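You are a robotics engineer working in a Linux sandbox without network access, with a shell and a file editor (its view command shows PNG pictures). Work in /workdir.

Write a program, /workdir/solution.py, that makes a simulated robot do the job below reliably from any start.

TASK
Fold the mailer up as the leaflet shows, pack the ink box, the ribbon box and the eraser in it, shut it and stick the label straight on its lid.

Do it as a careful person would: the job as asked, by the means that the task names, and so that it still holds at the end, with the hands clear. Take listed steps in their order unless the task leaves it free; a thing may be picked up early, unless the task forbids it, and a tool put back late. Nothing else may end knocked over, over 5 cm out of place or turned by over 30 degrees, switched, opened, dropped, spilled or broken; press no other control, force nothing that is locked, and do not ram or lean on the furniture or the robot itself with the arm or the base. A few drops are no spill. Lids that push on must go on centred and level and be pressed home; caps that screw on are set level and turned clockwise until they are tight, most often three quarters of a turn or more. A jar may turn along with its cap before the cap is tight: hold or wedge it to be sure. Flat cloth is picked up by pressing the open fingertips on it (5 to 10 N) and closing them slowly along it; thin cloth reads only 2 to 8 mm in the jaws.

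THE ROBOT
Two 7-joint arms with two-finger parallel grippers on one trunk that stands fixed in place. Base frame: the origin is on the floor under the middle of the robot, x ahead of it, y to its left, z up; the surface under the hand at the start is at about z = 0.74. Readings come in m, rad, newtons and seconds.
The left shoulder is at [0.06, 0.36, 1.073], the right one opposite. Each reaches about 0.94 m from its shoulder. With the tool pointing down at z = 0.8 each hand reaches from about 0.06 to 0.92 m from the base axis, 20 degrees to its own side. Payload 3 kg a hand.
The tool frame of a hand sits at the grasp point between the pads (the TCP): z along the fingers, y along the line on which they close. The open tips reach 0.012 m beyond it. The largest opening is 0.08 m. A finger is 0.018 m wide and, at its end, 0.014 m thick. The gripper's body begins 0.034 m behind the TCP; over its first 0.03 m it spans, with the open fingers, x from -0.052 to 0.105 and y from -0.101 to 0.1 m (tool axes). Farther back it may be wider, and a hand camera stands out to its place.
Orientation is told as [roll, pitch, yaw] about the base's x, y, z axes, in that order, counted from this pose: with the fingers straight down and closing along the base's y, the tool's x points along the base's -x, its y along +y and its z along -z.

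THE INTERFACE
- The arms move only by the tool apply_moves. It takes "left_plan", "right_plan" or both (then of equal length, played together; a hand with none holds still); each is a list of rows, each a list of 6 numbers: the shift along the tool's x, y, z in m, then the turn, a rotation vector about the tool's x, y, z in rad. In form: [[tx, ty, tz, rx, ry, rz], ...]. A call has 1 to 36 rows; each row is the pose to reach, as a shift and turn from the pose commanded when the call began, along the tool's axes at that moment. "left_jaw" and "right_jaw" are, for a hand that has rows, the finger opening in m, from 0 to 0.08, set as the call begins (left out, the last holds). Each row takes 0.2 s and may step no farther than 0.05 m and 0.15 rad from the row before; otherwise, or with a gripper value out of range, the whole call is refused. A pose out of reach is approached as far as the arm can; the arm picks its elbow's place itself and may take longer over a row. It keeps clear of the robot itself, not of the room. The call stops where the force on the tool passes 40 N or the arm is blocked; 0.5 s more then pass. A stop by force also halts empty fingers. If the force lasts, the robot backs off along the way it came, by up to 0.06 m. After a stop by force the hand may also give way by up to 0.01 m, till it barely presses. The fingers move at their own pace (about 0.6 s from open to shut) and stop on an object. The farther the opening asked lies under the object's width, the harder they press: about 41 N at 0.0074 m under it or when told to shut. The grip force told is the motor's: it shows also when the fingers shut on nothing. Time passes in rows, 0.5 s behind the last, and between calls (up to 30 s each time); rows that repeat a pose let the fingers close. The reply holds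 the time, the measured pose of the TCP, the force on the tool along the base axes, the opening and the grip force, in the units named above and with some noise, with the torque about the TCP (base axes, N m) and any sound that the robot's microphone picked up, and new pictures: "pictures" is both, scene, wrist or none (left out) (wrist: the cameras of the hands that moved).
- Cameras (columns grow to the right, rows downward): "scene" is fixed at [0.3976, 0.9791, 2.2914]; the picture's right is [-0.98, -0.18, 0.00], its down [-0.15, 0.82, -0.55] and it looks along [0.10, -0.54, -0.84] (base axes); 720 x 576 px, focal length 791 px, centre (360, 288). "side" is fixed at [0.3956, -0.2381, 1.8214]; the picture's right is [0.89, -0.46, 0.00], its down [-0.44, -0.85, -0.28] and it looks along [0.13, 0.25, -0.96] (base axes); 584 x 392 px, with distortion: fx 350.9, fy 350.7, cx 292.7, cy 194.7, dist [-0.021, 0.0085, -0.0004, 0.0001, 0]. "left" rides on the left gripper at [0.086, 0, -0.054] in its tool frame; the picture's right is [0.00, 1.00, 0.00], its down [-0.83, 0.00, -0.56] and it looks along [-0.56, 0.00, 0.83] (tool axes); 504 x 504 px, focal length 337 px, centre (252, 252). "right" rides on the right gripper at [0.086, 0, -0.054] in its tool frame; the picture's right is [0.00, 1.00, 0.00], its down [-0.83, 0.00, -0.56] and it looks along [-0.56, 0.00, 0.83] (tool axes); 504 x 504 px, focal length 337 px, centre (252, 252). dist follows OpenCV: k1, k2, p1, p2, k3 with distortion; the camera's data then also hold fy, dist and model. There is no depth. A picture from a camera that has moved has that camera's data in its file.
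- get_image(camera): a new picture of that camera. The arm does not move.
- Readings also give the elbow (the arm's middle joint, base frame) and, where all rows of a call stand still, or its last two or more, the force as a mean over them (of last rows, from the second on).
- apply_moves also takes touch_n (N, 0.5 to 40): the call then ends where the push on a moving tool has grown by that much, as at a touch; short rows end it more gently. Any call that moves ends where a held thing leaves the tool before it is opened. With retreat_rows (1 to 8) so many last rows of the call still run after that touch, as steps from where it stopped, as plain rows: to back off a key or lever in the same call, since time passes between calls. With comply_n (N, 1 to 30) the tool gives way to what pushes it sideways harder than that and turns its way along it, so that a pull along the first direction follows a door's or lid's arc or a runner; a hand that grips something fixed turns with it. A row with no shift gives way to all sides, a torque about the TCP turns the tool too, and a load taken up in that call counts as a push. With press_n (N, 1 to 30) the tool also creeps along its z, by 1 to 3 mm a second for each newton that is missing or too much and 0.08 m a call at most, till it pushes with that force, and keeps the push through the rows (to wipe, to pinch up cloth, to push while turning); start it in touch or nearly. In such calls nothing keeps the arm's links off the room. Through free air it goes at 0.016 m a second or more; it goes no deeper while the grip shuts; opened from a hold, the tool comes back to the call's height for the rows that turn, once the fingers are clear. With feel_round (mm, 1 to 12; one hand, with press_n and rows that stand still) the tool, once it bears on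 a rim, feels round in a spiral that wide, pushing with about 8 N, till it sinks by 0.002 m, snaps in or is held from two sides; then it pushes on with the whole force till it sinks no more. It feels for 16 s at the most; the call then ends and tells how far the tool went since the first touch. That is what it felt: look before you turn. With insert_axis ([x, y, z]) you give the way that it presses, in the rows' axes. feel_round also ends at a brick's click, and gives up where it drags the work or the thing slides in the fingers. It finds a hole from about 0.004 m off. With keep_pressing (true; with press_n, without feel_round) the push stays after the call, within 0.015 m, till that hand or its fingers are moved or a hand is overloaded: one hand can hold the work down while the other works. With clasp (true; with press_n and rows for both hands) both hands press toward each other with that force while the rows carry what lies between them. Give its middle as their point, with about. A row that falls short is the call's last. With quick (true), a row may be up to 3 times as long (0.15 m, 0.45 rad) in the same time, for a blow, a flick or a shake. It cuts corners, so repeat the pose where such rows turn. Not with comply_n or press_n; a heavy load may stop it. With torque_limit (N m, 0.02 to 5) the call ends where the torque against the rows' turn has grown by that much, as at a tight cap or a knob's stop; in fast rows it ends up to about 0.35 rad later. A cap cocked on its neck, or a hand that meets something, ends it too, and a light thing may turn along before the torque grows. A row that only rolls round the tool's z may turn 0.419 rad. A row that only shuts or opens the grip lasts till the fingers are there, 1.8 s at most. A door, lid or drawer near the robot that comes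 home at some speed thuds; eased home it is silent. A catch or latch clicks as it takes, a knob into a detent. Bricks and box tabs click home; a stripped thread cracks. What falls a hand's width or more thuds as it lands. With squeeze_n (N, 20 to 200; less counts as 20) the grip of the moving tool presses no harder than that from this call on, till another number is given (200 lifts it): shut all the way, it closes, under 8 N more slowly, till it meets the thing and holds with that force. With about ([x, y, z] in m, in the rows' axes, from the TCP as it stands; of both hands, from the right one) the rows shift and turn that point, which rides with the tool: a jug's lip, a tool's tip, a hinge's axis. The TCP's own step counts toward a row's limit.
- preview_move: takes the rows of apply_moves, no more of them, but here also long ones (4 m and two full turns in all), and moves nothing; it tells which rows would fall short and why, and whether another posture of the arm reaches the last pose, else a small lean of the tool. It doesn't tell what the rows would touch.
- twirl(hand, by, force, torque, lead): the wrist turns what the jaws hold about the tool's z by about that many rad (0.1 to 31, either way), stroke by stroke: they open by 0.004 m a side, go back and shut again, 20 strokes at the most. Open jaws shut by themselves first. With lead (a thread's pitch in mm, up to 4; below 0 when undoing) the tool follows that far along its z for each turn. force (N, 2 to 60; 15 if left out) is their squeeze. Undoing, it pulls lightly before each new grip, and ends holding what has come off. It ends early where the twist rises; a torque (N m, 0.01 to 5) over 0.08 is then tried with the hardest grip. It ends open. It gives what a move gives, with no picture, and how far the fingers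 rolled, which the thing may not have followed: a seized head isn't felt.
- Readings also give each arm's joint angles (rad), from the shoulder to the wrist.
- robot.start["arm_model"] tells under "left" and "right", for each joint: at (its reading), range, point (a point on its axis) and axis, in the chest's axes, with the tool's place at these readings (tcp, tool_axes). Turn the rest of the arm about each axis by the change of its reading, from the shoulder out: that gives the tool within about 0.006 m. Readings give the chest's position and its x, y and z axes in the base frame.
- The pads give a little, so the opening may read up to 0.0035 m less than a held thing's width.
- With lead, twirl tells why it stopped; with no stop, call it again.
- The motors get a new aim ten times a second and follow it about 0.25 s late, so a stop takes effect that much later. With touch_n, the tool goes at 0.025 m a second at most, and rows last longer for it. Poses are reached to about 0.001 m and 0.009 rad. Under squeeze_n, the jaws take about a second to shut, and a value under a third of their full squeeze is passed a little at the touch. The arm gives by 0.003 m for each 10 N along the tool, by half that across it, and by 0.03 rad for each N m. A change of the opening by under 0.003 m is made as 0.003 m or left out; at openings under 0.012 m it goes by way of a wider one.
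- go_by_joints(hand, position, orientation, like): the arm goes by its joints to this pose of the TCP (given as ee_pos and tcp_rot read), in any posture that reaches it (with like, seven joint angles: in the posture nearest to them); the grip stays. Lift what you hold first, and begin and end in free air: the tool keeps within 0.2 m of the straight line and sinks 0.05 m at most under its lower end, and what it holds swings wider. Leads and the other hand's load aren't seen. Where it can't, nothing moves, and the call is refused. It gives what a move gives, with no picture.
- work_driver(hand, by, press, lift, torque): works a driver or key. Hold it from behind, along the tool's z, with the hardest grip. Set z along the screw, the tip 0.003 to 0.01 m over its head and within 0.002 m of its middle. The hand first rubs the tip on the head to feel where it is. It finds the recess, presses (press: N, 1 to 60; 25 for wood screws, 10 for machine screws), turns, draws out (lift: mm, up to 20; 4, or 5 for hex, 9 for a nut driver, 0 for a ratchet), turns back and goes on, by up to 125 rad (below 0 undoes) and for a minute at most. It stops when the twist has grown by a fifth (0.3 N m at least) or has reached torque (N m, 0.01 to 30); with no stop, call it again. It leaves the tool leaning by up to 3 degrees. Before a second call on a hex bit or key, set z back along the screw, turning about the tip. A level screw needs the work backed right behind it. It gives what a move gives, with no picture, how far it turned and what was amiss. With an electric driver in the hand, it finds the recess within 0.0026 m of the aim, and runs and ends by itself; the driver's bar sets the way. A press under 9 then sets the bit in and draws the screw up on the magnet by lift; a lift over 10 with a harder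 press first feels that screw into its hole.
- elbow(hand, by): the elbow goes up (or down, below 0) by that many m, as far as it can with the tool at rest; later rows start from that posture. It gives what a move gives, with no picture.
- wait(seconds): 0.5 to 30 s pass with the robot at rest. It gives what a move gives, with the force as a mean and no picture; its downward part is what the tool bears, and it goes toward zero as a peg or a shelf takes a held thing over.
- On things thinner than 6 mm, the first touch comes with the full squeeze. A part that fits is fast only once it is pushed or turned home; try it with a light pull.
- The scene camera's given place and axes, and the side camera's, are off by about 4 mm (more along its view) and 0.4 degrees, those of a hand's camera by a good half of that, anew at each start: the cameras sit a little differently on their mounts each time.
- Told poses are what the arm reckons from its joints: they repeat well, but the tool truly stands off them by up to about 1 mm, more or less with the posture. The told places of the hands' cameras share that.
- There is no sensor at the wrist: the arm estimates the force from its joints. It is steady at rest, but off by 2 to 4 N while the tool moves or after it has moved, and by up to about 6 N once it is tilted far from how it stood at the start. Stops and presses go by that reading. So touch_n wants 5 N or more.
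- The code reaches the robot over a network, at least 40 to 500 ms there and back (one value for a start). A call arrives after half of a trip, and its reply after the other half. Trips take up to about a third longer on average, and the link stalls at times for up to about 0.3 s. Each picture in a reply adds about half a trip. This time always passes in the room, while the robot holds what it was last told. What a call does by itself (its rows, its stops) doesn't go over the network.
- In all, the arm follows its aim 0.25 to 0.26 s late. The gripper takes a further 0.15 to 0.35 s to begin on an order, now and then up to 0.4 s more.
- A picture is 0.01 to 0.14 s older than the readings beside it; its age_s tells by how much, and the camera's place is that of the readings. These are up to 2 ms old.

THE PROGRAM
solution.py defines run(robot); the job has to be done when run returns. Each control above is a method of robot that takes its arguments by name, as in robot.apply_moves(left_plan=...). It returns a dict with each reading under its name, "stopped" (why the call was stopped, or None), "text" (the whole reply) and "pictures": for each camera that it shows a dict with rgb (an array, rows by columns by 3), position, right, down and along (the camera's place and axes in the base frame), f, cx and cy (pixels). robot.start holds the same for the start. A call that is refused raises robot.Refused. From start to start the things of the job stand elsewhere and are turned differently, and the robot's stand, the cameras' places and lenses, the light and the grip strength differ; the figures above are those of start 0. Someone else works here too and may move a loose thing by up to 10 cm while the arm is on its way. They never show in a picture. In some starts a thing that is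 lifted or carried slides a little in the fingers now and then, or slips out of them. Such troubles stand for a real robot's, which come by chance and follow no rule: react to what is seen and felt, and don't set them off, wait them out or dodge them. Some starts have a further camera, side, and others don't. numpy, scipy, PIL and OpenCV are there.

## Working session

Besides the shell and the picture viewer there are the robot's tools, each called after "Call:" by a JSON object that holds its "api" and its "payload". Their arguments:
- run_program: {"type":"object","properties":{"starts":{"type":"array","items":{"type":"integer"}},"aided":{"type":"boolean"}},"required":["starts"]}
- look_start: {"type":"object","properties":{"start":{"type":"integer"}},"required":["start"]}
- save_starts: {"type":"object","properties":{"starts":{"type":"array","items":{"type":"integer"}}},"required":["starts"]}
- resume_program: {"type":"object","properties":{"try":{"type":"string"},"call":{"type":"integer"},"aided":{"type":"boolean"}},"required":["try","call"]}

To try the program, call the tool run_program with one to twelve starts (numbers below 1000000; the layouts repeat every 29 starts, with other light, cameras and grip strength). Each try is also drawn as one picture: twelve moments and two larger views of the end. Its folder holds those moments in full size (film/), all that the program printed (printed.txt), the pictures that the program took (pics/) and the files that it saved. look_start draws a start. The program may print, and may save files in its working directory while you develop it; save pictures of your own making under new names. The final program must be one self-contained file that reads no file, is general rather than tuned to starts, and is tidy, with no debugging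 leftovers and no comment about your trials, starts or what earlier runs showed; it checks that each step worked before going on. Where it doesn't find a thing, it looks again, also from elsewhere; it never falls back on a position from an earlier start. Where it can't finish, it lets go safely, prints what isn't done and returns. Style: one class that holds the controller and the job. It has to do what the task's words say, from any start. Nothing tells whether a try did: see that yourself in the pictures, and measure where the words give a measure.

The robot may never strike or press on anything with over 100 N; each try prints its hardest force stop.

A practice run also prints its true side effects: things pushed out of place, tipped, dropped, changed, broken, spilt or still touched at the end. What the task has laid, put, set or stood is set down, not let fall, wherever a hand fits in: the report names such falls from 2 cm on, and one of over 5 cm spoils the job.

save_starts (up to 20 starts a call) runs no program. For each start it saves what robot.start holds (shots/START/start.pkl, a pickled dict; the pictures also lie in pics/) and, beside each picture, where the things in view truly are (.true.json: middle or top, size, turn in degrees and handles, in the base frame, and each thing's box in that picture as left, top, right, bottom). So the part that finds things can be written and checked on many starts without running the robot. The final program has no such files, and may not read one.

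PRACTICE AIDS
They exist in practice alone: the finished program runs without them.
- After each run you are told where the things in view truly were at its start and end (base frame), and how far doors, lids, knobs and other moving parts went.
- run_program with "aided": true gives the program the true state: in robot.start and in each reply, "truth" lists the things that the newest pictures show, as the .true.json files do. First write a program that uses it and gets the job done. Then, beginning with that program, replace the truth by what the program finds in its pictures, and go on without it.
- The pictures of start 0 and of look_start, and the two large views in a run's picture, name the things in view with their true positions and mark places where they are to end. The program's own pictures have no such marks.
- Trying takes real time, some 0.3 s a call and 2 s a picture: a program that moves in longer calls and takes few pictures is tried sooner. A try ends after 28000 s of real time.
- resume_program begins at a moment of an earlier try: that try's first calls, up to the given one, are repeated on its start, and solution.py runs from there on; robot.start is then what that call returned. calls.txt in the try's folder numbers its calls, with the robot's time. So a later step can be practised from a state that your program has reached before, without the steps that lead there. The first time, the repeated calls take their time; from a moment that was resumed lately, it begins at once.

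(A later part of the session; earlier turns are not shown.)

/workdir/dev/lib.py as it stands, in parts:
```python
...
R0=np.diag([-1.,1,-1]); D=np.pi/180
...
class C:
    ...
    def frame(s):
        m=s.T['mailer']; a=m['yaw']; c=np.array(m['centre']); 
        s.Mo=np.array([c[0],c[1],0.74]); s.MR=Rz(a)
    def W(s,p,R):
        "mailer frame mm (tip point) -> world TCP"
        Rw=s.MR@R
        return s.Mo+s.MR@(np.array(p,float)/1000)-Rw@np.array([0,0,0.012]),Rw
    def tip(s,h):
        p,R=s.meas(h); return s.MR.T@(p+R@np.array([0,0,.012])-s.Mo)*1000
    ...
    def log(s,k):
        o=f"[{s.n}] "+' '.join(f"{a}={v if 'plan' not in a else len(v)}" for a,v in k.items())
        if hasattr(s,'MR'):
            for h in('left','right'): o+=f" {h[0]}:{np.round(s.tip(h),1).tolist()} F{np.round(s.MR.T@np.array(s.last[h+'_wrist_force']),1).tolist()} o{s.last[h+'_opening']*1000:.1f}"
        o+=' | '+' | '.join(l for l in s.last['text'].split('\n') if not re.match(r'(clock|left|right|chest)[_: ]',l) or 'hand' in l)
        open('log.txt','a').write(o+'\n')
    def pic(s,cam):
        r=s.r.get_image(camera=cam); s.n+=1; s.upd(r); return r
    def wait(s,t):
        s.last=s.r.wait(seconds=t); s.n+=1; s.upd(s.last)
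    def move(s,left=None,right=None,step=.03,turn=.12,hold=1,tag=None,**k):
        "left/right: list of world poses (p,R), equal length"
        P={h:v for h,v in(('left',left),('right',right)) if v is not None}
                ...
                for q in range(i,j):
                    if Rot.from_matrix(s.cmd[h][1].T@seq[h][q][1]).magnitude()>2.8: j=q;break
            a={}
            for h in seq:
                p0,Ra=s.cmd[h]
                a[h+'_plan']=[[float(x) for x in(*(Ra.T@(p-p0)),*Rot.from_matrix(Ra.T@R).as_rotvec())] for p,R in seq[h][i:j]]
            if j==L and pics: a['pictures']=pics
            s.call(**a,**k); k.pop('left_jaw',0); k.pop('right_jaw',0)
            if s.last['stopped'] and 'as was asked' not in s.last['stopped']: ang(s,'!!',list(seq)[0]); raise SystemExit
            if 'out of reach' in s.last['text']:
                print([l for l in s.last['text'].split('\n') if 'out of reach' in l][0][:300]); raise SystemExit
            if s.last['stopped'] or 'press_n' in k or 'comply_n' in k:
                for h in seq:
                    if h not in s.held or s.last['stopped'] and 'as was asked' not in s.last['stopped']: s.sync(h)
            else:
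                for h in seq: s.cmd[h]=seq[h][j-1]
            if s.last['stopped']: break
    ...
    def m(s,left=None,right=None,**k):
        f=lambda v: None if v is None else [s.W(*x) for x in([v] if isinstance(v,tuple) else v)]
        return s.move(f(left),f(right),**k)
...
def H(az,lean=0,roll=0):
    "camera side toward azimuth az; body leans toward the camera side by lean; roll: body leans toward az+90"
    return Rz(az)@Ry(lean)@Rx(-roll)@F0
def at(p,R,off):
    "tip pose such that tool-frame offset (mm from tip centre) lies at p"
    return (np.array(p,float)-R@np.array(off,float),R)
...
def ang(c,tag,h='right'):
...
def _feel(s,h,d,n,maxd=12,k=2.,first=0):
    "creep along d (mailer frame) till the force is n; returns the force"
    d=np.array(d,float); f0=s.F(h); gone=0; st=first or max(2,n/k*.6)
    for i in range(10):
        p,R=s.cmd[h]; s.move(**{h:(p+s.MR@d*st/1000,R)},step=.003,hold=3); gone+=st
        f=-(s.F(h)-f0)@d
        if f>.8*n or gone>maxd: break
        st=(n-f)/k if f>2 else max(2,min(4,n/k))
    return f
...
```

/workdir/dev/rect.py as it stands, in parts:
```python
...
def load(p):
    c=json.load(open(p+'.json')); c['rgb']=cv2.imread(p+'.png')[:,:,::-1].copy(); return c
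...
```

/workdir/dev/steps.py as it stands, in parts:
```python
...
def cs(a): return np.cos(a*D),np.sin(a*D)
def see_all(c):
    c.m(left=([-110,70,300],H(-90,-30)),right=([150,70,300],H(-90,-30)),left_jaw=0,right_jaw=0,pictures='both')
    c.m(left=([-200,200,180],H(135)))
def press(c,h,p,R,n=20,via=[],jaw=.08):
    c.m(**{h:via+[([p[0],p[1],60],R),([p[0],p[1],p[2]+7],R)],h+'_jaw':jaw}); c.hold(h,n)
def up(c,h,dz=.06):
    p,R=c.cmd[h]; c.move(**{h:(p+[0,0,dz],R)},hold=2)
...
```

```bash
cd /workdir; d=$(ls -d runs/* | tail -1); sed -n '8,17p;24,26p' $d/log.txt | sed 's/_plan//g' | cut -c1-125; python3 - <<'E'
from PIL import Image
import glob
d=sorted(glob.glob('/workdir/runs/*'))[-1]
im=Image.open('/workdir/runs/018_start16/film.png').crop((880,850,1060,1000)).resize((900,750),Image.LANCZOS); im.save('/workdir/tmp/a.png')
E
```

```text
[8] left=6 l:[-30.5, 275.7, 0.1] F[-0.1, 0.3, 2.3] o0.0 r:[8.6, 140.5, 6.6] F[3.4, -2.2, 22.6] o79.6 | 
[9] left=4 l:[-30.5, 275.7, 0.1] F[-0.6, -1.5, 5.1] o0.0 r:[8.6, 140.5, 6.6] F[3.3, -1.8, 22.5] o79.6 | 
[10] left=4 l:[-31.1, 270.7, 0.3] F[1.6, -1.3, 0.0] o0.0 r:[8.6, 140.5, 6.6] F[1.7, -2.0, 22.6] o79.6 | the left forearm lean
[11] left=4 l:[-30.0, 268.2, 0.8] F[-0.7, 3.8, 0.3] o0.0 r:[8.5, 140.4, 6.6] F[3.3, -2.4, 22.9] o79.6 | the left forearm lean
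[12] left=4 l:[-30.0, 268.2, 0.9] F[-1.6, 4.7, 0.3] o0.0 r:[8.5, 140.4, 6.6] F[3.4, -2.6, 23.1] o79.6 | 
[13] left=9 l:[-30.6, 270.4, 0.4] F[-0.4, 0.5, 2.2] o0.0 r:[8.5, 140.4, 6.6] F[3.4, -2.4, 22.8] o79.6 | 
[14] left=10 l:[-30.3, 270.4, 0.4] F[2.2, -1.5, 1.0] o0.0 r:[8.5, 140.3, 6.6] F[3.3, -2.4, 22.7] o79.6 | 
[15] left=8 l:[-32.2, 264.4, 17.5] F[0.2, 9.2, -1.0] o0.0 r:[8.1, 139.5, 6.6] F[2.9, -4.2, 23.3] o79.6 | 
[16] left=10 l:[-30.5, 238.0, 38.0] F[0.2, -0.4, -0.7] o0.0 r:[8.1, 139.6, 6.7] F[2.8, -3.5, 22.8] o79.6 | 
[17] left=14 l:[-30.4, 195.1, 25.4] F[0.6, -0.6, 0.7] o0.0 r:[8.0, 139.7, 6.7] F[2.5, -3.3, 22.7] o79.6 | 
[24] left=3 l:[0.1, 22.1, 5.8] F[-2.0, -2.4, 20.6] o79.6 r:[99.4, -120.4, 90.2] F[1.2, -0.8, -0.4] o79.6 | 
[25] right=7 right_jaw=0 l:[0.1, 22.1, 5.8] F[-1.5, -2.3, 20.4] o79.6 r:[41.4, -125.0, 5.9] F[1.4, -0.8, 0.6] o0.0 | 
[26] right=6 l:[0.2, 22.0, 6.2] F[-1.1, 0.5, 0.0] o80.0 r:[41.7, -125.8, 1.0] F[1.5, -0.6, 0.4] o10.1 | stops so far: 1, the 
```

View /workdir/tmp/a.png

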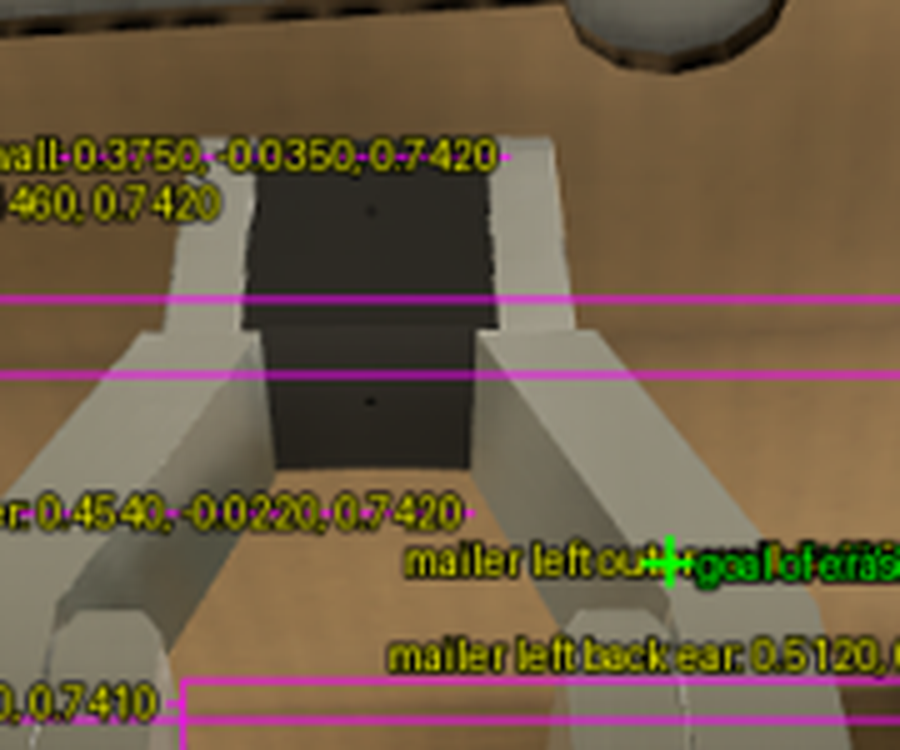

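```bash
cd /workdir; d=$(ls -d runs/* | tail -1); sed -n '10p;26p' $d/log.txt | cut -c100-500; grep -h -o "| the .*" runs/02*/log.txt | sort | uniq -c | cut -c1-250; cat $d/calls.txt | sed -n '24,27p'
```

```text
] o79.6 | the left forearm leant on something, up to 7 N
] o10.1 | stops so far: 1, the hardest at 40 N | stopped in row 5 (right hand): the force on the tool passed its limit at 40 N (the readings are from after the stop); the commanded pose is now the measured one
      1 | the left forearm leant on something, up to 10 N
      1 | the left forearm leant on something, up to 6 N
      3 | the left forearm leant on something, up to 7 N
24 54.3 s apply_moves
25 56.3 s apply_moves
26 57.8 s apply_moves
```

```bash
cd /workdir; python3 - <<'E'
import json,glob
for i in range(29):
    t=json.load(open(f'shots/{i}/pics/000_scene.true.json')); t=t if isinstance(t,list) else t.get('things',t)
    T={x['name']:x for x in t}
    f=lambda n: ('%4d %4d %4d'%(T[n]['centre'][0]*1e3,T[n]['centre'][1]*1e3,T[n].get('yaw',0)) if n in T else ' '*14)
    print('%2d'%i,' | '.join(f(n) for n in('mailer','leaflet','label feeder','eraser','ink box','ribbon box')))
print(T['leaflet'])
E
cat dev/rect.py
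```

```text
 0  450   -5  -80 |                |  671 -290 -115 |  529 -412  136 |  532  395  -47 |  711  155 -104
 1  391  -34  -96 |                |  563 -277 -121 |  387 -313  104 |  596  282  -81 |  394  290  144
 2  476   51   28 |                |  413 -294  -88 |  308 -220 -180 |  423  411  -11 |  545  335   27
 3  555   40  -76 |                |                |  466 -362 -115 |  466  297 -122 |  593  362  146
 4  413  -49   19 |                |  417 -364  -82 |  341 -247  -28 |  361  313  -81 |  539  192  159
 5  343   99  -89 |  782   29  -88 |  595 -158  -73 |  380 -286   -8 |  600  305  147 |  447  388  -24
 6  475  -48  -80 |                |  515 -365 -122 |  390 -411 -149 |  675  277  176 |  636  173 -150
 7  363   64 -100 |  835 -104  -77 |                |  325 -270  105 |  329  321   30 |  566  289 -138
 8  499  -31   10 |                |  664 -221  -61 |  397 -195  -88 |  366  261 -153 |  604  253   99
 9  421  105 -119 |                |  583 -304  -92 |  395 -314 -136 |  370  336  -69 |  674  222  102
10  545   76  171 |                |  726 -218 -120 |  421 -369   63 |  402  272  -20 |  539  277  -94
11  528  -16   81 |                |  732 -301 -116 |  477 -301 -165 |  431  269  -32 |  548  263 -162
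12  553   60   76 |                |  533 -276  -63 |  404 -229  -19 |  443  409  161 |  489  311 -142
13  443    5 -114 |                |  585 -336 -121 |  560 -211   24 |  408  339 -128 |  634  240  126
14  488  113  155 |                |  580 -212 -124 |  431 -217   18 |  525  386   -8 |  374  342   57
15  635  -78  -13 |                |  716 -309 -111 |  552 -285   77 |  465  262  158 |  469   87 -119
16  454  -14  -85 |  882  -57  -95 |  689 -254  -79 |  570 -343  -16 |  584  256 -146 |  611  391   67
17  514   64 -177 |                |  567 -310  -90 |  383 -298   40 |  388  250   12 |  536  371  109
18  450  -82  -54 |                |  572 -386  -76 |  362 -421  -57 |  520  305  -77 |  592  185  103
19  509 -154 -111 |                |  681 -418  -75 |  514 -454 -138 |  475  297  147 |  425  112  -18
20  679   73   75 |                |  541 -296  -57 |  420 -148  -71 |  432  384 -138 |  682  363  106
21  463  -50  -19 |                |  517 -406  -74 |  610 -281   -3 |  431  293 -175 |  598  248  -90
22  475  -57  -82 |                |  415 -410  -88 |  287 -267 -151 |  330  280   89 |  523  218  -14
23  483   24  -17 |                |  581 -205 -108 |  435 -188   58 |  526  379   -5 |  393  361  154
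24  348 -107  -74 |                |  553 -296  -70 |  239 -312   71 |  369  189   75 |  520  143  113
25  550  -55  163 |                |  623 -349  -55 |  400 -314  125 |  445  159  -66 |  535  203   79
26  333   85 -101 |                |  559 -171  -93 |  339 -237  115 |  450  395   92 |  617  310 -163
27  411   74 -140 |                |  523 -250 -107 |  301 -212   48 |  429  342   23 |  596  353  -35
28  460    2 -123 |                |  605 -276 -122 |  403 -277  147 |  401  281  -74 |  541  272   31
import numpy as np, cv2, json, sys
def load(p):
    c=json.load(open(p+'.json')); c['rgb']=cv2.imread(p+'.png')[:,:,::-1].copy(); return c
def proj(c,P):
    d=P-np.array(c['position']); z=d@np.array(c['along'])
    return np.stack([c['cx']+c['f']*(d@np.array(c['right']))/z, c['cy']+c['f']*(d@np.array(c['down']))/z],-1)
def rect(c,o,yaw,x0,x1,y0,y1,s,z=0.743):
    a=np.radians(yaw); X,Y=np.meshgrid(np.arange(x0,x1,1/s),np.arange(y1,y0,-1/s))
    P=np.stack([o[0]+(X*np.cos(a)-Y*np.sin(a))/1000,o[1]+(X*np.sin(a)+Y*np.cos(a))/1000,0*X+z],-1)
    uv=proj(c,P).astype(np.float32)-0.5
    return cv2.remap(c['rgb'],uv[...,0],uv[...,1],cv2.INTER_CUBIC)
if __name__=='__main__':
    c=load('runs/003_start0/pics/005_left')
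    s=3.5; im=rect(c,(0.450,-0.005),-80.3,-230,230,-120,270,s)
    for x in range(-220,230,20):
        cv2.line(im,(int((x+230)*s),0),(int((x+230)*s),2000),(0,0,255) if x%100 else (255,0,0),1); cv2.putText(im,str(x),(int((x+230)*s),12),0,.4,(255,255,255))
    for y in range(-100,270,20):
        cv2.line(im,(0,int((270-y)*s)),(2000,int((270-y)*s)),(0,0,255) if y%100 else (255,0,0),1); cv2.putText(im,str(y),(0,int((270-y)*s)),0,.4,(255,255,255))
    cv2.imwrite('tmp/a.png',im[:,:,::-1])Traceback (most recent call last):
  File "<stdin>", line 7, in <module>
KeyError: 'leaflet'
```

```bash
cd /workdir; python3 - <<'E'
s=open('dev/lib.py').read()
s=s.replace("""        open('log.txt','a').write(o+'\\n')""","""        open('log.txt','a').write(o+'\\n')
        open('q.txt','a').write(json.dumps([s.n,s.last['left_joint angles'],s.last['right_joint angles']],default=list)+'\\n')
        for l in s.last['text'].split('\\n'):
            if 'leant' in l: print(f'[{s.n}]',l)""")
s=s.replace("s.move(**{h:(p+s.MR@d*st/1000,R)},step=.003,hold=3)","s.move(**{h:(p+s.MR@d*st/1000,R)},step=.0015,hold=3)")
s=s.replace("ang(s,'!!',list(seq)[0]); raise SystemExit","ang(s,'!!',list(seq)[0]); s.stop()")
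s+='''
def _stop(s): raise SystemExit
C.stop=_stop
'''
open('dev/lib.py','w').write(s)
E
cat > solution.py <<'E'
import sys; sys.path.insert(0,'/workdir/dev')
from steps import *
def run(robot):
    c=C(robot); c.frame(); see_all(c)
    c.m(right=([150,-140,90],H(-90,10)))
    press(c,'left',[-5,42,3],H(90,20),via=[([-20,200,100],H(90,0)),([0,100,100],H(90,15))])
    h='right'; x=42
    def A(): return c.now['mailer front wall']['now']
    for name,R,off,jaw in(('side',H(-90),[-9,0,0],.004),('sideIn',H(-90,-6),[-9,0,0],.004),('back',H(0),[0,-16,0],.004),('backIn',H(0,0,6),[0,-16,0],.004),('pad',H(0,0,-2.5),[0,40,0],.08)):
        P=lambda u,z: at([x,-51.5-u,z],R,off)
        c.m(right=[P(65,40),P(65,4)],right_jaw=jaw)
        c.feel(h,[0,0,-1],3,first=5); z=(c.tip(h)+R@off)[2]-.3
        for n in(4,8):
            c.m(right=P(59,z),hold=3)
            f=c.feel(h,[0,1,0],n,k=3,first=3)
            u=-51.5-(c.tip(h)+R@off)[1]; r=-51.5-(c.MR.T@(c.cmd[h][0]+c.cmd[h][1]@[0,0,.012]-c.Mo)*1000+R@off)[1]
            o=f'{name} z{z:.1f} f{f:.1f} u{u:.1f} r{r:.1f}:'
            for AA in((0,3,6,9),(12,15,18),(21,24)):
                c.m(right=[P(r*cs(a)[0],z+r*cs(a)[1]) for a in AA],hold=0); o+=f' {A():.0f}({c.F(h)[1]:.0f})'
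            c.m(right=[P(62,z+r*cs(24)[1])]*2,step=.003); o+=f' off {A():.0f}'
            print(o)
            c.m(right=[P(65,30),P(48,30),P(48,4),P(48,25),P(65,25),P(65,4)] if name!='pad' else [P(65,4)],step=.015)
        c.m(right=P(65,40))
E
```

```text
(no output)
```

Call:
{"api": "run_program", "payload": {"starts": [16], "aided": true}}

```text
start 16: the program ran to its end; ended at 56 s after 29 calls; force stops 1, the hardest at 40 N; side effects: mo box is still touched; picture: runs/022_start16/film.png
truly, at the start (base frame, m): mailer middle [0.454, -0.014, 0.741], turned -85.0 degrees; ink box middle [0.584, 0.256, 0.749], turned -146.0 degrees; mailer inside top [0.458, -0.014, 0.743], turned -85.0 degrees; ribbon box middle [0.611, 0.391, 0.748], turned 67.0 degrees; eraser middle [0.57, -0.343, 0.748], turned -16.0 degrees; label middle [0.652, -0.262, 0.799], turned -79.0 degrees; label feeder middle [0.689, -0.254, 0.775], turned -79.0 degrees; mailer right lid wing middle [0.621, -0.103, 0.741], turned to 0.0 degrees (shut 90.0, open 0.0); mailer right back ear middle [0.542, -0.12, 0.741], turned to 0.0 degrees (shut 90.0, open 0.0); mailer right inner wall middle [0.469, -0.198, 0.741], turned to -0.0 degrees (shut 90.0, open 0.0); mailer left lid wing middle [0.604, 0.101, 0.741], turned to 0.0 degrees (shut 90.0, open 0.0); mailer right wall top middle [0.467, -0.168, 0.741], turned to -0.0 degrees (shut 90.0, open 0.0); leaflet middle [0.882, -0.057, 0.873], turned -95.0 degrees; mailer left back ear middle [0.523, 0.104, 0.741], turned to 0.0 degrees (shut 90.0, open 0.0); mailer right outer wall middle [0.464, -0.136, 0.741], turned to -0.0 degrees (shut 90.0, open 0.0); mailer left inner wall middle [0.439, 0.17, 0.741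], turned to -0.0 degrees (shut 90.0, open 0.0)
truly, at the end (base frame, m): mailer middle [0.456, -0.015, 0.742], turned -85.0 degrees; ink box middle [0.584, 0.256, 0.749], turned -146.0 degrees; mailer inside top [0.46, -0.014, 0.743], turned -85.0 degrees; ribbon box middle [0.611, 0.391, 0.748], turned 67.0 degrees; eraser middle [0.57, -0.343, 0.748], turned -16.0 degrees; label middle [0.652, -0.262, 0.799], turned -79.0 degrees; mailer back wall middle [0.536, -0.008, 0.742], turned to 0.1 degrees (shut 90.0, open 0.0); mailer front wall middle [0.376, -0.022, 0.742], turned to 0.8 degrees (shut 90.0, open 0.0); mailer right front ear middle [0.388, -0.134, 0.742], turned to -0.0 degrees (shut 90.0, open 0.0); mailer left back ear middle [0.524, 0.104, 0.742], turned to 0.1 degrees (shut 90.0, open 0.0); mailer lid middle [0.614, -0.001, 0.742], turned to 0.2 degrees (shut 90.0, open 0.0); mailer right back ear middle [0.544, -0.12, 0.742], turned to 0.1 degrees (shut 90.0, open 0.0); mailer left outer wall middle [0.445, 0.107, 0.742], turned to 0.6 degrees (shut 90.0, open 0.0); mailer right outer wall middle [0.467, -0.136, 0.742], turned to 0.6 degrees (shut 90.0, open 0.0); mailer left lid wing middle [0.605, 0.102, 0.742], turned to -0.0 degrees (shut 90.0, open 0.0); mailer left wall top middle [0.442, 0.138, 0.742], turned to -0.0 degrees (shut 90.0, open 0.0)
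truly, parts that move: mailer right lid wing turns from 90 (shut) to 0 (open) degrees: 0 at the start, 0 to 0 on the way, 0 at the end; mailer right back ear turns from 90 (shut) to 0 (open) degrees: 0 at the start, 0 to 0.1 on the way, 0.1 at the end; mailer right inner wall turns from 90 (shut) to 0 (open) degrees: -0 at the start, -0 to -0 on the way, -0 at the end; mailer left lid wing turns from 90 (shut) to 0 (open) degrees: 0 at the start, 0 to 0 on the way, -0 at the end; mailer right wall top turns from 90 (shut) to 0 (open) degrees: -0 at the start, -0 to -0 on the way, -0 at the end; mailer left back ear turns from 90 (shut) to 0 (open) degrees: 0 at the start, 0 to 0.1 on the way, 0.1 at the end; mailer right outer wall turns from 90 (shut) to 0 (open) degrees: -0 at the start, -0 to 0.9 on the way, 0.6 at the end; mailer left inner wall turns from 90 (shut) to 0 (open) degrees: -0 at the start, -0 to -0 on the way, -0 at the end
side z0.4 f4.7 u56.1 r54.0: 1(-6) 2(-9) 3(-11) off 1
side z0.4 f7.3 u55.0 r52.0: 1(-8) 2(-9) 3(-13) off 1
[29] !! [  41 -125    2] [ 1 -1  0] M(1,2,2 y-85 t0) F=1 STOP in row 6 (right hand): the force on the tool passed its limit at 40 N (the readings are from
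```

```bash
cd /workdir; d=$(ls -d runs/* | tail -1); sed -n '27,29p' $d/log.txt | sed 's/_plan//g' | cut -c1-135
cat > solution.py <<'E'
import sys; sys.path.insert(0,'/workdir/dev')
from steps import *
def run(robot):
    c=C(robot); c.frame(); see_all(c); c.stop=lambda:0
    c.m(right=([150,-140,90],H(-90,10)))
    h='right'
    for name,R,jaw,pos in(('flat',H(-90),.08,(42,-126)),('flat',H(-90),0,(42,-126)),('in6',H(-90,-6),0,(42,-126)),('out6',H(-90,6),0,(42,-126)),('az0',H(0),0,(42,-136)),('card',H(-90),0,(42,-20)),('card20',H(-90,20),.08,(0,-20)),('far',H(-90),0,(200,150))):
        z0=abs(R[2,0])*9+(3 if 'card' in name else 0)+.7
        c.m(right=[([*pos,40],R),([*pos,z0+4],R)],right_jaw=jaw); o=f'{name} {jaw}:'
        for i in range(6):
            c.m(right=([pos[0]+i,pos[1],z0+3],R),hold=2)
            st=c.m(right=([pos[0]+i,pos[1],z0-2],R),step=.0015,hold=4)
            o+=f" {c.tip(h)[2]:.1f}/{c.F(h)[2]:.0f}"+('STOP' if st else '')
        print(o); c.m(right=([*pos,40],R))
E
```

```text
[27] right=3 l:[-4.8, 44.6, 5.4] F[-0.5, 0.7, 20.5] o79.2 r:[40.9, -126.2, 39.9] F[-0.2, -1.2, 0.4] o3.9 | 
[28] right=4 l:[-4.8, 44.6, 5.4] F[0.3, 1.1, 19.5] o79.2 r:[41.3, -126.2, 4.9] F[0.4, -0.4, -0.9] o3.9 | 
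[29] right=7 l:[-5.0, 44.6, 5.7] F[1.8, -0.2, -1.4] o79.6 r:[41.2, -125.4, 1.9] F[0.6, -0.7, 0.2] o3.9 | stops so far: 1, the hardest a
```

Call:
{"api": "run_program", "payload": {"starts": [16], "aided": true}}

```text
start 16: the program ran to its end; ended at 196 s after 115 calls; force stops 8, the hardest at 40 N; side effects: none; picture: runs/023_start16/film.png
truly, at the start (base frame, m): mailer middle [0.454, -0.014, 0.741], turned -85.0 degrees; ink box middle [0.584, 0.256, 0.749], turned -146.0 degrees; mailer inside top [0.458, -0.014, 0.743], turned -85.0 degrees; ribbon box middle [0.611, 0.391, 0.748], turned 67.0 degrees; eraser middle [0.57, -0.343, 0.748], turned -16.0 degrees; label middle [0.652, -0.262, 0.799], turned -79.0 degrees; label feeder middle [0.689, -0.254, 0.775], turned -79.0 degrees; mailer right lid wing middle [0.621, -0.103, 0.741], turned to 0.0 degrees (shut 90.0, open 0.0); mailer right back ear middle [0.542, -0.12, 0.741], turned to 0.0 degrees (shut 90.0, open 0.0); mailer right inner wall middle [0.469, -0.198, 0.741], turned to -0.0 degrees (shut 90.0, open 0.0); mailer left lid wing middle [0.604, 0.101, 0.741], turned to 0.0 degrees (shut 90.0, open 0.0); mailer right wall top middle [0.467, -0.168, 0.741], turned to -0.0 degrees (shut 90.0, open 0.0); leaflet middle [0.882, -0.057, 0.873], turned -95.0 degrees; mailer left back ear middle [0.523, 0.104, 0.741], turned to 0.0 degrees (shut 90.0, open 0.0); mailer right outer wall middle [0.464, -0.136, 0.741], turned to -0.0 degrees (shut 90.0, open 0.0); mailer left inner wall middle [0.439, 0.17, 0.741], turned to -0.0 degrees (shut 90.0, open 0.0)
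truly, at the end (base frame, m): mailer middle [0.454, -0.014, 0.742], turned -85.0 degrees; ink box middle [0.584, 0.256, 0.749], turned -146.0 degrees; mailer inside top [0.458, -0.013, 0.743], turned -85.0 degrees; ribbon box middle [0.611, 0.391, 0.748], turned 67.0 degrees; eraser middle [0.57, -0.343, 0.748], turned -16.0 degrees; label middle [0.652, -0.262, 0.799], turned -79.0 degrees; label feeder middle [0.689, -0.254, 0.775], turned -79.0 degrees; mailer right lid wing middle [0.621, -0.103, 0.742], turned to 0.0 degrees (shut 90.0, open 0.0); mailer right back ear middle [0.542, -0.119, 0.742], turned to 0.0 degrees (shut 90.0, open 0.0); mailer right inner wall middle [0.47, -0.198, 0.742], turned to -0.0 degrees (shut 90.0, open 0.0); mailer right wall top middle [0.467, -0.167, 0.742], turned to -0.0 degrees (shut 90.0, open 0.0); mailer right outer wall middle [0.465, -0.135, 0.742], turned to 0.0 degrees (shut 90.0, open 0.0); mailer lid middle [0.612, 0.0, 0.742], turned to 0.0 degrees (shut 90.0, open 0.0); mailer left lid wing middle [0.604, 0.102, 0.742], turned to 0.0 degrees (shut 90.0, open 0.0); mailer back wall middle [0.534, -0.007, 0.742], turned to -0.0 degrees (shut 90.0, open 0.0); mailer tuck flap middle [0.687, 0.006, 0.742], turned to -0.0 degrees (shut 90.0, open 0.0)
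truly, parts that move: mailer right lid wing turns from 90 (shut) to 0 (open) degrees: 0 at the start, 0 to 0 on the way, 0 at the end; mailer right back ear turns from 90 (shut) to 0 (open) degrees: 0 at the start, 0 to 0 on the way, 0 at the end; mailer right inner wall turns from 90 (shut) to 0 (open) degrees: -0 at the start, -0 to -0 on the way, -0 at the end; mailer left lid wing turns from 90 (shut) to 0 (open) degrees: 0 at the start, 0 to 0 on the way, 0 at the end; mailer right wall top turns from 90 (shut) to 0 (open) degrees: -0 at the start, -0 to -0 on the way, -0 at the end; mailer left back ear turns from 90 (shut) to 0 (open) degrees: 0 at the start, 0 to 0 on the way, 0 at the end; mailer right outer wall turns from 90 (shut) to 0 (open) degrees: -0 at the start, -0 to -0 on the way, 0 at the end; mailer left inner wall turns from 90 (shut) to 0 (open) degrees: -0 at the start, -0 to -0 on the way, -0 at the end
flat 0.08: 0.7/6 0.9/7 1.0/5 0.8/5 0.7/7 0.8/7
[20] !! [  42 -126    1] [1 1 0] M(0,0,1 y-85 t0)  STOP in row 4 (right hand): the force on the tool passed its limit at 40 N (the readings are from
[26] !! [  45 -125    1] [ 1 -1  1] M(0,0,1 y-85 t0)  STOP in row 4 (right hand): the force on the tool passed its limit at 40 N (the readings are from
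flat 0: 1.4/0STOP 0.6/7 0.8/11 0.7/1STOP 0.8/7 0.7/7
[36] !! [  42 -126    2] [1 1 0] M(0,0,1 y-85 t0)  STOP in row 4 (right hand): the force on the tool passed its limit at 40 N (the readings are from
[40] !! [  45 -126    2] [ 0 -1  1] M(0,0,1 y-85 t0)  STOP in row 5 (right hand): the force on the tool passed its limit at 40 N (the readings are from
in6 0: 1.7/8 1.9/0STOP 1.8/7 2.0/1STOP 1.6/7 1.5/6
out6 0: 1.9/10 1.7/8 1.7/8 1.8/8 1.8/8 1.6/6
[64] !! [  43 -136    1] [ 1  0 -1] M(0,0,1 y-85 t0)  STOP in row 4 (right hand): the force on the tool passed its limit at 40 N (the readings are from
[68] !! [  45 -137    1] [-1  0  1] M(0,0,1 y-85 t0)  STOP in row 4 (right hand): the force on the tool passed its limit at 40 N (the readings are from
[72] !! [  47 -136    1] [0 1 1] M(0,0,1 y-85 t0)  STOP in row 4 (right hand): the force on the tool passed its limit at 40 N (the readings are from
az0 0: 0.8/6 0.9/-1STOP 0.6/5 0.9/1STOP 0.8/8 0.9/1STOP
card 0: 3.8/6 3.8/5 3.9/5 3.8/5 3.9/6 3.9/7
card20 0.08: 6.8/7 6.8/7 6.6/6 6.8/6 7.0/6 7.0/8
[102] !! [199 150  14] [-1 -1  2] M(0,0,2 y-85 t0)  STOP in row 12 (right hand): the force on the tool passed its limit at 40 N (the readings are fro
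far 0: 12.2/30 12.2/27 12.2/27 12.0/26 12.0/26 12.1/26
```

```bash
cd /workdir
cat > solution.py <<'E'
import sys; sys.path.insert(0,'/workdir/dev')
from steps import *
def run(robot):
    c=C(robot); c.frame(); see_all(c)
    c.m(right=([150,-140,90],H(-90,10)))
    press(c,'left',[-5,15,3],H(90,20),26,via=[([-20,200,100],H(90,0)),([0,100,100],H(90,15))])
    h='right'; x=42
    def A(): return c.now['mailer front wall']['now']
    for name,R,off,jaw in(('side',H(-90),[-9,0,0],.004),('sideIn',H(-90,-6),[-9,0,0],.004),('back',H(0),[0,-16,0],.004),('backIn',H(0,0,6),[0,-16,0],.004),('pad',H(0,0,-2.5),[0,40,0],.08)):
        off=np.array(off); x=42 if 'side' in name else 62
        P=lambda u,z: at([x,-51.5-u,z],R,off)
        if name=='pad': 
            c.m(right=P(65,40)); up(c,'left'); press(c,'left',[-75,15,3],H(90,20),26)
        c.m(right=[P(65,40),P(35,20),P(35,7)],right_jaw=jaw)
        if name!='pad': c.feel(h,[0,0,-1],3,first=5); z=(c.tip(h)+R@off)[2]-3+.3; z1=z if name=='back' else 0
        else: z=1.5
        c.m(right=[P(35,10),P(65,10),P(65,4)])
        for n in(4,8):
            c.m(right=[P(62,z+1),P(59,z)],hold=3,step=.002)
            f=c.feel(h,[0,1,0],n,k=3,first=3)
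            u=-51.5-(c.tip(h)+R@off)[1]; r=-51.5-(c.MR.T@(c.cmd[h][0]+c.cmd[h][1]@[0,0,.012]-c.Mo)*1000+R@off)[1]
            o=f'{name} z{z:.1f} f{f:.1f} u{u:.1f} r{r:.1f}:'
            for AA in((0,3,6,9),(12,15,18),(21,24)):
                c.m(right=[P(r*cs(a)[0],z+r*cs(a)[1]) for a in AA],hold=0); o+=f' {A():.0f}({c.F(h)[1]:.0f})'
            c.m(right=[P(62,z+r*cs(24)[1])]*2,step=.003); o+=f' off {A():.0f}'
            print(o)
            c.m(right=[P(65,30),P(45,30),P(45,5),P(45,25),P(65,25),P(65,4)] if name!='pad' else [P(65,4)],step=.015)
        c.m(right=P(65,40))
E
```

```text
(no output)
```

Call:
{"api": "run_program", "payload": {"starts": [16], "aided": true}}

```text
start 16: the program ran to its end; ended at 22 s after 8 calls; force stops 0; side effects: mo box is still touched; picture: runs/024_start16/film.png
truly, at the start (base frame, m): mailer middle [0.454, -0.014, 0.741], turned -85.0 degrees; ink box middle [0.584, 0.256, 0.749], turned -146.0 degrees; mailer inside top [0.458, -0.014, 0.743], turned -85.0 degrees; ribbon box middle [0.611, 0.391, 0.748], turned 67.0 degrees; eraser middle [0.57, -0.343, 0.748], turned -16.0 degrees; label middle [0.652, -0.262, 0.799], turned -79.0 degrees; label feeder middle [0.689, -0.254, 0.775], turned -79.0 degrees; mailer right lid wing middle [0.621, -0.103, 0.741], turned to 0.0 degrees (shut 90.0, open 0.0); mailer right back ear middle [0.542, -0.12, 0.741], turned to 0.0 degrees (shut 90.0, open 0.0); mailer right inner wall middle [0.469, -0.198, 0.741], turned to -0.0 degrees (shut 90.0, open 0.0); mailer left lid wing middle [0.604, 0.101, 0.741], turned to 0.0 degrees (shut 90.0, open 0.0); mailer right wall top middle [0.467, -0.168, 0.741], turned to -0.0 degrees (shut 90.0,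 open 0.0); leaflet middle [0.882, -0.057, 0.873], turned -95.0 degrees; mailer left back ear middle [0.523, 0.104, 0.741], turned to 0.0 degrees (shut 90.0, open 0.0); mailer right outer wall middle [0.464, -0.136, 0.741], turned to -0.0 degrees (shut 90.0, open 0.0); mailer left inner wall middle [0.439, 0.17, 0.741], turned to -0.0 degrees (shut 90.0, open 0.0)
truly, at the end (base frame, m): mailer middle [0.455, -0.015, 0.741], turned -85.0 degrees; ink box middle [0.584, 0.256, 0.749], turned -146.0 degrees; mailer inside top [0.459, -0.014, 0.743], turned -85.0 degrees; ribbon box middle [0.611, 0.391, 0.748], turned 67.0 degrees; eraser middle [0.57, -0.343, 0.748], turned -16.0 degrees; label middle [0.652, -0.262, 0.799], turned -79.0 degrees; mailer front wall middle [0.375, -0.021, 0.741], turned to 0.0 degrees (shut 90.0, open 0.0); mailer back wall middle [0.535, -0.008, 0.741], turned to 0.0 degrees (shut 90.0, open 0.0); mailer right front ear middle [0.386, -0.133, 0.742], turned to 0.0 degrees (shut 90.0, open 0.0); mailer left outer wall middle [0.445, 0.107, 0.741], turned to 0.0 degrees (shut 90.0, open 0.0); mailer left back ear middle [0.524, 0.104, 0.741], turned to 0.0 degrees (shut 90.0, open 0.0); mailer right outer wall middle [0.465, -0.136, 0.741], turned to 0.0 degrees (shut 90.0, open 0.0); mailer right back ear middle [0.542, -0.12, 0.741], turned to 0.0 degrees (shut 90.0, open 0.0); mailer lid middle [0.613, -0.002, 0.742], turned to -0.0 degrees (shut 90.0, open 0.0); mailer left front ear middle [0.367, 0.091, 0.742], turned to 0.0 degrees (shut 90.0, open 0.0); mailer left wall top middle [0.442, 0.139, 0.742], turned to -0.0 degrees (shut 90.0, open 0.0)
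truly, parts that move: mailer right lid wing turns from 90 (shut) to 0 (open) degrees: 0 at the start, 0 to 0 on the way, 0 at the end; mailer right back ear turns from 90 (shut) to 0 (open) degrees: 0 at the start, 0 to 0 on the way, 0 at the end; mailer right inner wall turns from 90 (shut) to 0 (open) degrees: -0 at the start, -0 to -0 on the way, -0 at the end; mailer left lid wing turns from 90 (shut) to 0 (open) degrees: 0 at the start, 0 to 0 on the way, 0 at the end; mailer right wall top turns from 90 (shut) to 0 (open) degrees: -0 at the start, -0 to -0 on the way, -0 at the end; mailer left back ear turns from 90 (shut) to 0 (open) degrees: 0 at the start, 0 to 0 on the way, 0 at the end; mailer right outer wall turns from 90 (shut) to 0 (open) degrees: -0 at the start, -0 to -0 on the way, 0 at the end; mailer left inner wall turns from 90 (shut) to 0 (open) degrees: -0 at the start, -0 to -0 on the way, -0 at the end
right hand out of reach, approached as far as the arm can: row 7 (row 7: the arm would meet the other arm; short by 0.003 m and 0.0 rad)
```

```bash
cd /workdir; tail -1 runs/024_start16/q.txt; tail -2 runs/024_start16/log.txt | cut -c1-140
cat >> dev/lib.py <<'E'
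def _prev(s,left,right):
    a={}
    for h,v in(('left',left),('right',right)):
        p0,Ra=s.cmd[h]; a[h+'_plan']=[[float(x) for x in(*(Ra.T@(p-p0)),*Rot.from_matrix(Ra.T@R).as_rotvec())] for p,R in[s.W(*x) for x in v]]
    return s.r.preview_move(**a)['text']
C.prev=_prev
E
cat > solution.py <<'E'
import sys; sys.path.insert(0,'/workdir/dev')
from steps import *
def run(robot):
    c=C(robot); c.frame(); see_all(c)
    c.m(left=([-100,150,100],H(90)),right=([150,-140,90],H(-90,10)))
    def t(name,L,R0,R1,RR):
        x=c.prev([L]*2,[(R0,RR),(R1,RR)])
        print(name,[l[:230] for l in x.split('\n') if not l.startswith(('left_','right_','clock','chest'))])
    L=([-5,15,6],H(90,20))
    t('a',L,[42,-200,7],[42,0,7],H(-90))
    t('b',L,[42,-200,40],[42,0,40],H(-90))
    t('c',L,[42,-200,7],[42,0,7],H(-90,15))
    t('d',L,[-40,-200,7],[-40,0,7],H(-90))
    t('e',([-50,0,6],H(180,0)),[250,0,6],[0,0,6],H(0))
    t('f',([-50,0,6],H(180,15)),[250,0,6],[-50,0,6],H(0))
E
```

```text
[8, [0.11, 0.775, 0.565, 1.967, -0.248, 0.778, -2.265], [0.204, 0.394, 0.44, 2.578, -0.684, 0.26, 1.199]]
[7] left_plan=3 l:[-4.6, 15.4, 5.8] F[-1.0, -5.2, 31.2] o79.6 r:[149.5, -140.4, 90.1] F[0.7, 1.1, -0.3] o0.0 | 
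[8] right_plan=9 right_jaw=0.004 l:[-4.6, 15.5, 5.8] F[-0.7, -5.9, 31.7] o79.6 r:[40.9, -98.9, 22.9] F[-0.1, -1.0, -0.6] o3.9 | right hand o
```

Call:
{"api": "run_program", "payload": {"starts": [16], "aided": true}}

```text
start 16: the program ran to its end; ended at 11 s after 9 calls; force stops 0; side effects: none; picture: runs/025_start16/film.png
truly, at the start (base frame, m): mailer middle [0.454, -0.014, 0.741], turned -85.0 degrees; ink box middle [0.584, 0.256, 0.749], turned -146.0 degrees; mailer inside top [0.458, -0.014, 0.743], turned -85.0 degrees; ribbon box middle [0.611, 0.391, 0.748], turned 67.0 degrees; eraser middle [0.57, -0.343, 0.748], turned -16.0 degrees; label middle [0.652, -0.262, 0.799], turned -79.0 degrees; label feeder middle [0.689, -0.254, 0.775], turned -79.0 degrees; mailer right lid wing middle [0.621, -0.103, 0.741], turned to 0.0 degrees (shut 90.0, open 0.0); mailer right back ear middle [0.542, -0.12, 0.741], turned to 0.0 degrees (shut 90.0, open 0.0); mailer right inner wall middle [0.469, -0.198, 0.741], turned to -0.0 degrees (shut 90.0, open 0.0); mailer left lid wing middle [0.604, 0.101, 0.741], turned to 0.0 degrees (shut 90.0, open 0.0); mailer right wall top middle [0.467, -0.168, 0.741], turned to -0.0 degrees (shut 90.0, open 0.0); leaflet middle [0.882, -0.057, 0.873], turned -95.0 degrees; mailer left back ear middle [0.523, 0.104, 0.741], turned to 0.0 degrees (shut 90.0, open 0.0); mailer right outer wall middle [0.464, -0.136, 0.741], turned to -0.0 degrees (shut 90.0, open 0.0); mailer left inner wall middle [0.439, 0.17, 0.741], turned to -0.0 degrees (shut 90.0, open 0.0)
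truly, at the end (base frame, m): mailer middle [0.454, -0.014, 0.741], turned -85.0 degrees; ink box middle [0.584, 0.256, 0.749], turned -146.0 degrees; mailer inside top [0.458, -0.014, 0.743], turned -85.0 degrees; ribbon box middle [0.611, 0.391, 0.748], turned 67.0 degrees; eraser middle [0.57, -0.343, 0.748], turned -16.0 degrees; label middle [0.652, -0.262, 0.799], turned -79.0 degrees; mailer left lid wing middle [0.604, 0.101, 0.741], turned to 0.0 degrees (shut 90.0, open 0.0); mailer right front ear middle [0.385, -0.133, 0.741], turned to -0.0 degrees (shut 90.0, open 0.0); mailer left back ear middle [0.523, 0.104, 0.741], turned to 0.0 degrees (shut 90.0, open 0.0); mailer lid middle [0.612, -0.001, 0.741], turned to -0.0 degrees (shut 90.0, open 0.0); mailer back wall middle [0.534, -0.008, 0.741], turned to -0.0 degrees (shut 90.0, open 0.0); mailer tuck flap middle [0.687, 0.005, 0.741], turned to -0.0 degrees (shut 90.0, open 0.0); mailer right wall top middle [0.467, -0.168, 0.741], turned to -0.0 degrees (shut 90.0, open 0.0); mailer right outer wall middle [0.464, -0.136, 0.741], turned to -0.0 degrees (shut 90.0, open 0.0); mailer right inner wall middle [0.469, -0.198, 0.741], turned to -0.0 degrees (shut 90.0, open 0.0); mailer left outer wall middle [0.444, 0.107, 0.741], turned to -0.0 degrees (shut 90.0, open 0.0)
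truly, parts that move: mailer right lid wing turns from 90 (shut) to 0 (open) degrees: 0 at the start, 0 to 0 on the way, 0 at the end; mailer right back ear turns from 90 (shut) to 0 (open) degrees: 0 at the start, 0 to 0 on the way, 0 at the end; mailer right inner wall turns from 90 (shut) to 0 (open) degrees: -0 at the start, -0 to -0 on the way, -0 at the end; mailer left lid wing turns from 90 (shut) to 0 (open) degrees: 0 at the start, 0 to 0 on the way, 0 at the end; mailer right wall top turns from 90 (shut) to 0 (open) degrees: -0 at the start, -0 to -0 on the way, -0 at the end; mailer left back ear turns from 90 (shut) to 0 (open) degrees: 0 at the start, 0 to 0 on the way, 0 at the end; mailer right outer wall turns from 90 (shut) to 0 (open) degrees: -0 at the start, -0 to -0 on the way, -0 at the end; mailer left inner wall turns from 90 (shut) to 0 (open) degrees: -0 at the start, -0 to -0 on the way, -0 at the end
a ['right hand would fall short: row 2 (row 2: the arm would meet the other arm; short by 0.097 m and 0.0 rad; another posture of the arm reaches the last pose)']
b ['right hand would fall short: row 2 (row 2: the arm would meet the other arm; short by 0.099 m and 0.0 rad; another posture of the arm reaches the last pose)']
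c ['right hand would fall short: row 2 (row 2: the arm would meet the other arm; short by 0.038 m and 0.0 rad; another posture of the arm reaches the last pose)']
d ['right hand would fall short: row 2 (row 2: the arm would meet the other arm; short by 0.122 m and 0.0 rad; no clear posture reaches the last pose from here; it does with the tool turned by [0.175, 0.192, 0.0] rad about the base ax']
e ['right hand would fall short: row 2 (row 2: the arm would meet the other arm; short by 0.042 m and 0.0 rad; another posture of the arm reaches the last pose)']
f ['right hand would fall short: row 2 (row 2: the arm would meet the other arm; short by 0.049 m and 0.0 rad; no clear posture reaches the last pose from here; it does with the tool turned by [0.017, -0.262, 0.0] rad about the base a']
```

```bash
cd /workdir
cat > solution.py <<'E'
import sys; sys.path.insert(0,'/workdir/dev')
from steps import *
def run(robot):
    c=C(robot); c.frame(); see_all(c)
    c.m(right=([150,-140,90],H(-90,10)))
    press(c,'left',[-15,18,3],H(90,20),24,via=[([-20,200,100],H(90,0)),([0,100,100],H(90,15))])
    h='right'; x=42
    def A(): return c.now['mailer front wall']['now']
    for name,R,off,jaw in(('side',H(-90),[-9,0,0],.004),('sideIn',H(-90,-4),[-9,0,0],.004),('back',H(0),[0,-16,0],.004),('backIn',H(0,0,5),[0,-16,0],.004),('pad',H(0,0,-2.5),[0,40,0],.08)):
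        off=np.array(off); x=42 if 'side' in name else 62
        P=lambda u,z: at([x,-51.5-u,z],R,off)
        if name=='pad': 
            c.m(right=P(65,40)); up(c,'left'); press(c,'left',[-85,18,3],H(90,20,10),24); x=75
        c.m(right=[P(70,40),P(48,20),P(48,7)],right_jaw=jaw)
        if name!='pad': c.feel(h,[0,0,-1],3,first=5); z=(c.tip(h)+R@off)[2]-3+.3
        else: z=1.5
        c.m(right=[P(48,10),P(65,10),P(65,4)])
        for n in(4,8):
            c.m(right=[P(62,z+1),P(59,z)],hold=3,step=.001)
            f=c.feel(h,[0,1,0],n,k=3,first=3)
            u=-51.5-(c.tip(h)+R@off)[1]; r=-51.5-(c.MR.T@(c.cmd[h][0]+c.cmd[h][1]@[0,0,.012]-c.Mo)*1000+R@off)[1]
            o=f'{name} z{z:.1f} f{f:.1f} u{u:.1f} r{r:.1f}:'
            for AA in((0,3,6,9),(12,15,18),(21,24)):
                c.m(right=[P(r*cs(a)[0],z+r*cs(a)[1]) for a in AA],hold=0); o+=f' {A():.0f}({c.F(h)[1]:.0f})'
            c.m(right=[P(62,z+r*cs(24)[1])]*2,step=.003); o+=f' off {A():.0f}'
            print(o)
            c.m(right=[P(65,30),P(49,30),P(49,5),P(49,25),P(65,25),P(65,4)] if name!='pad' else [P(65,4)],step=.015)
        c.m(right=P(70,40))
E
```

```text
(no output)
```

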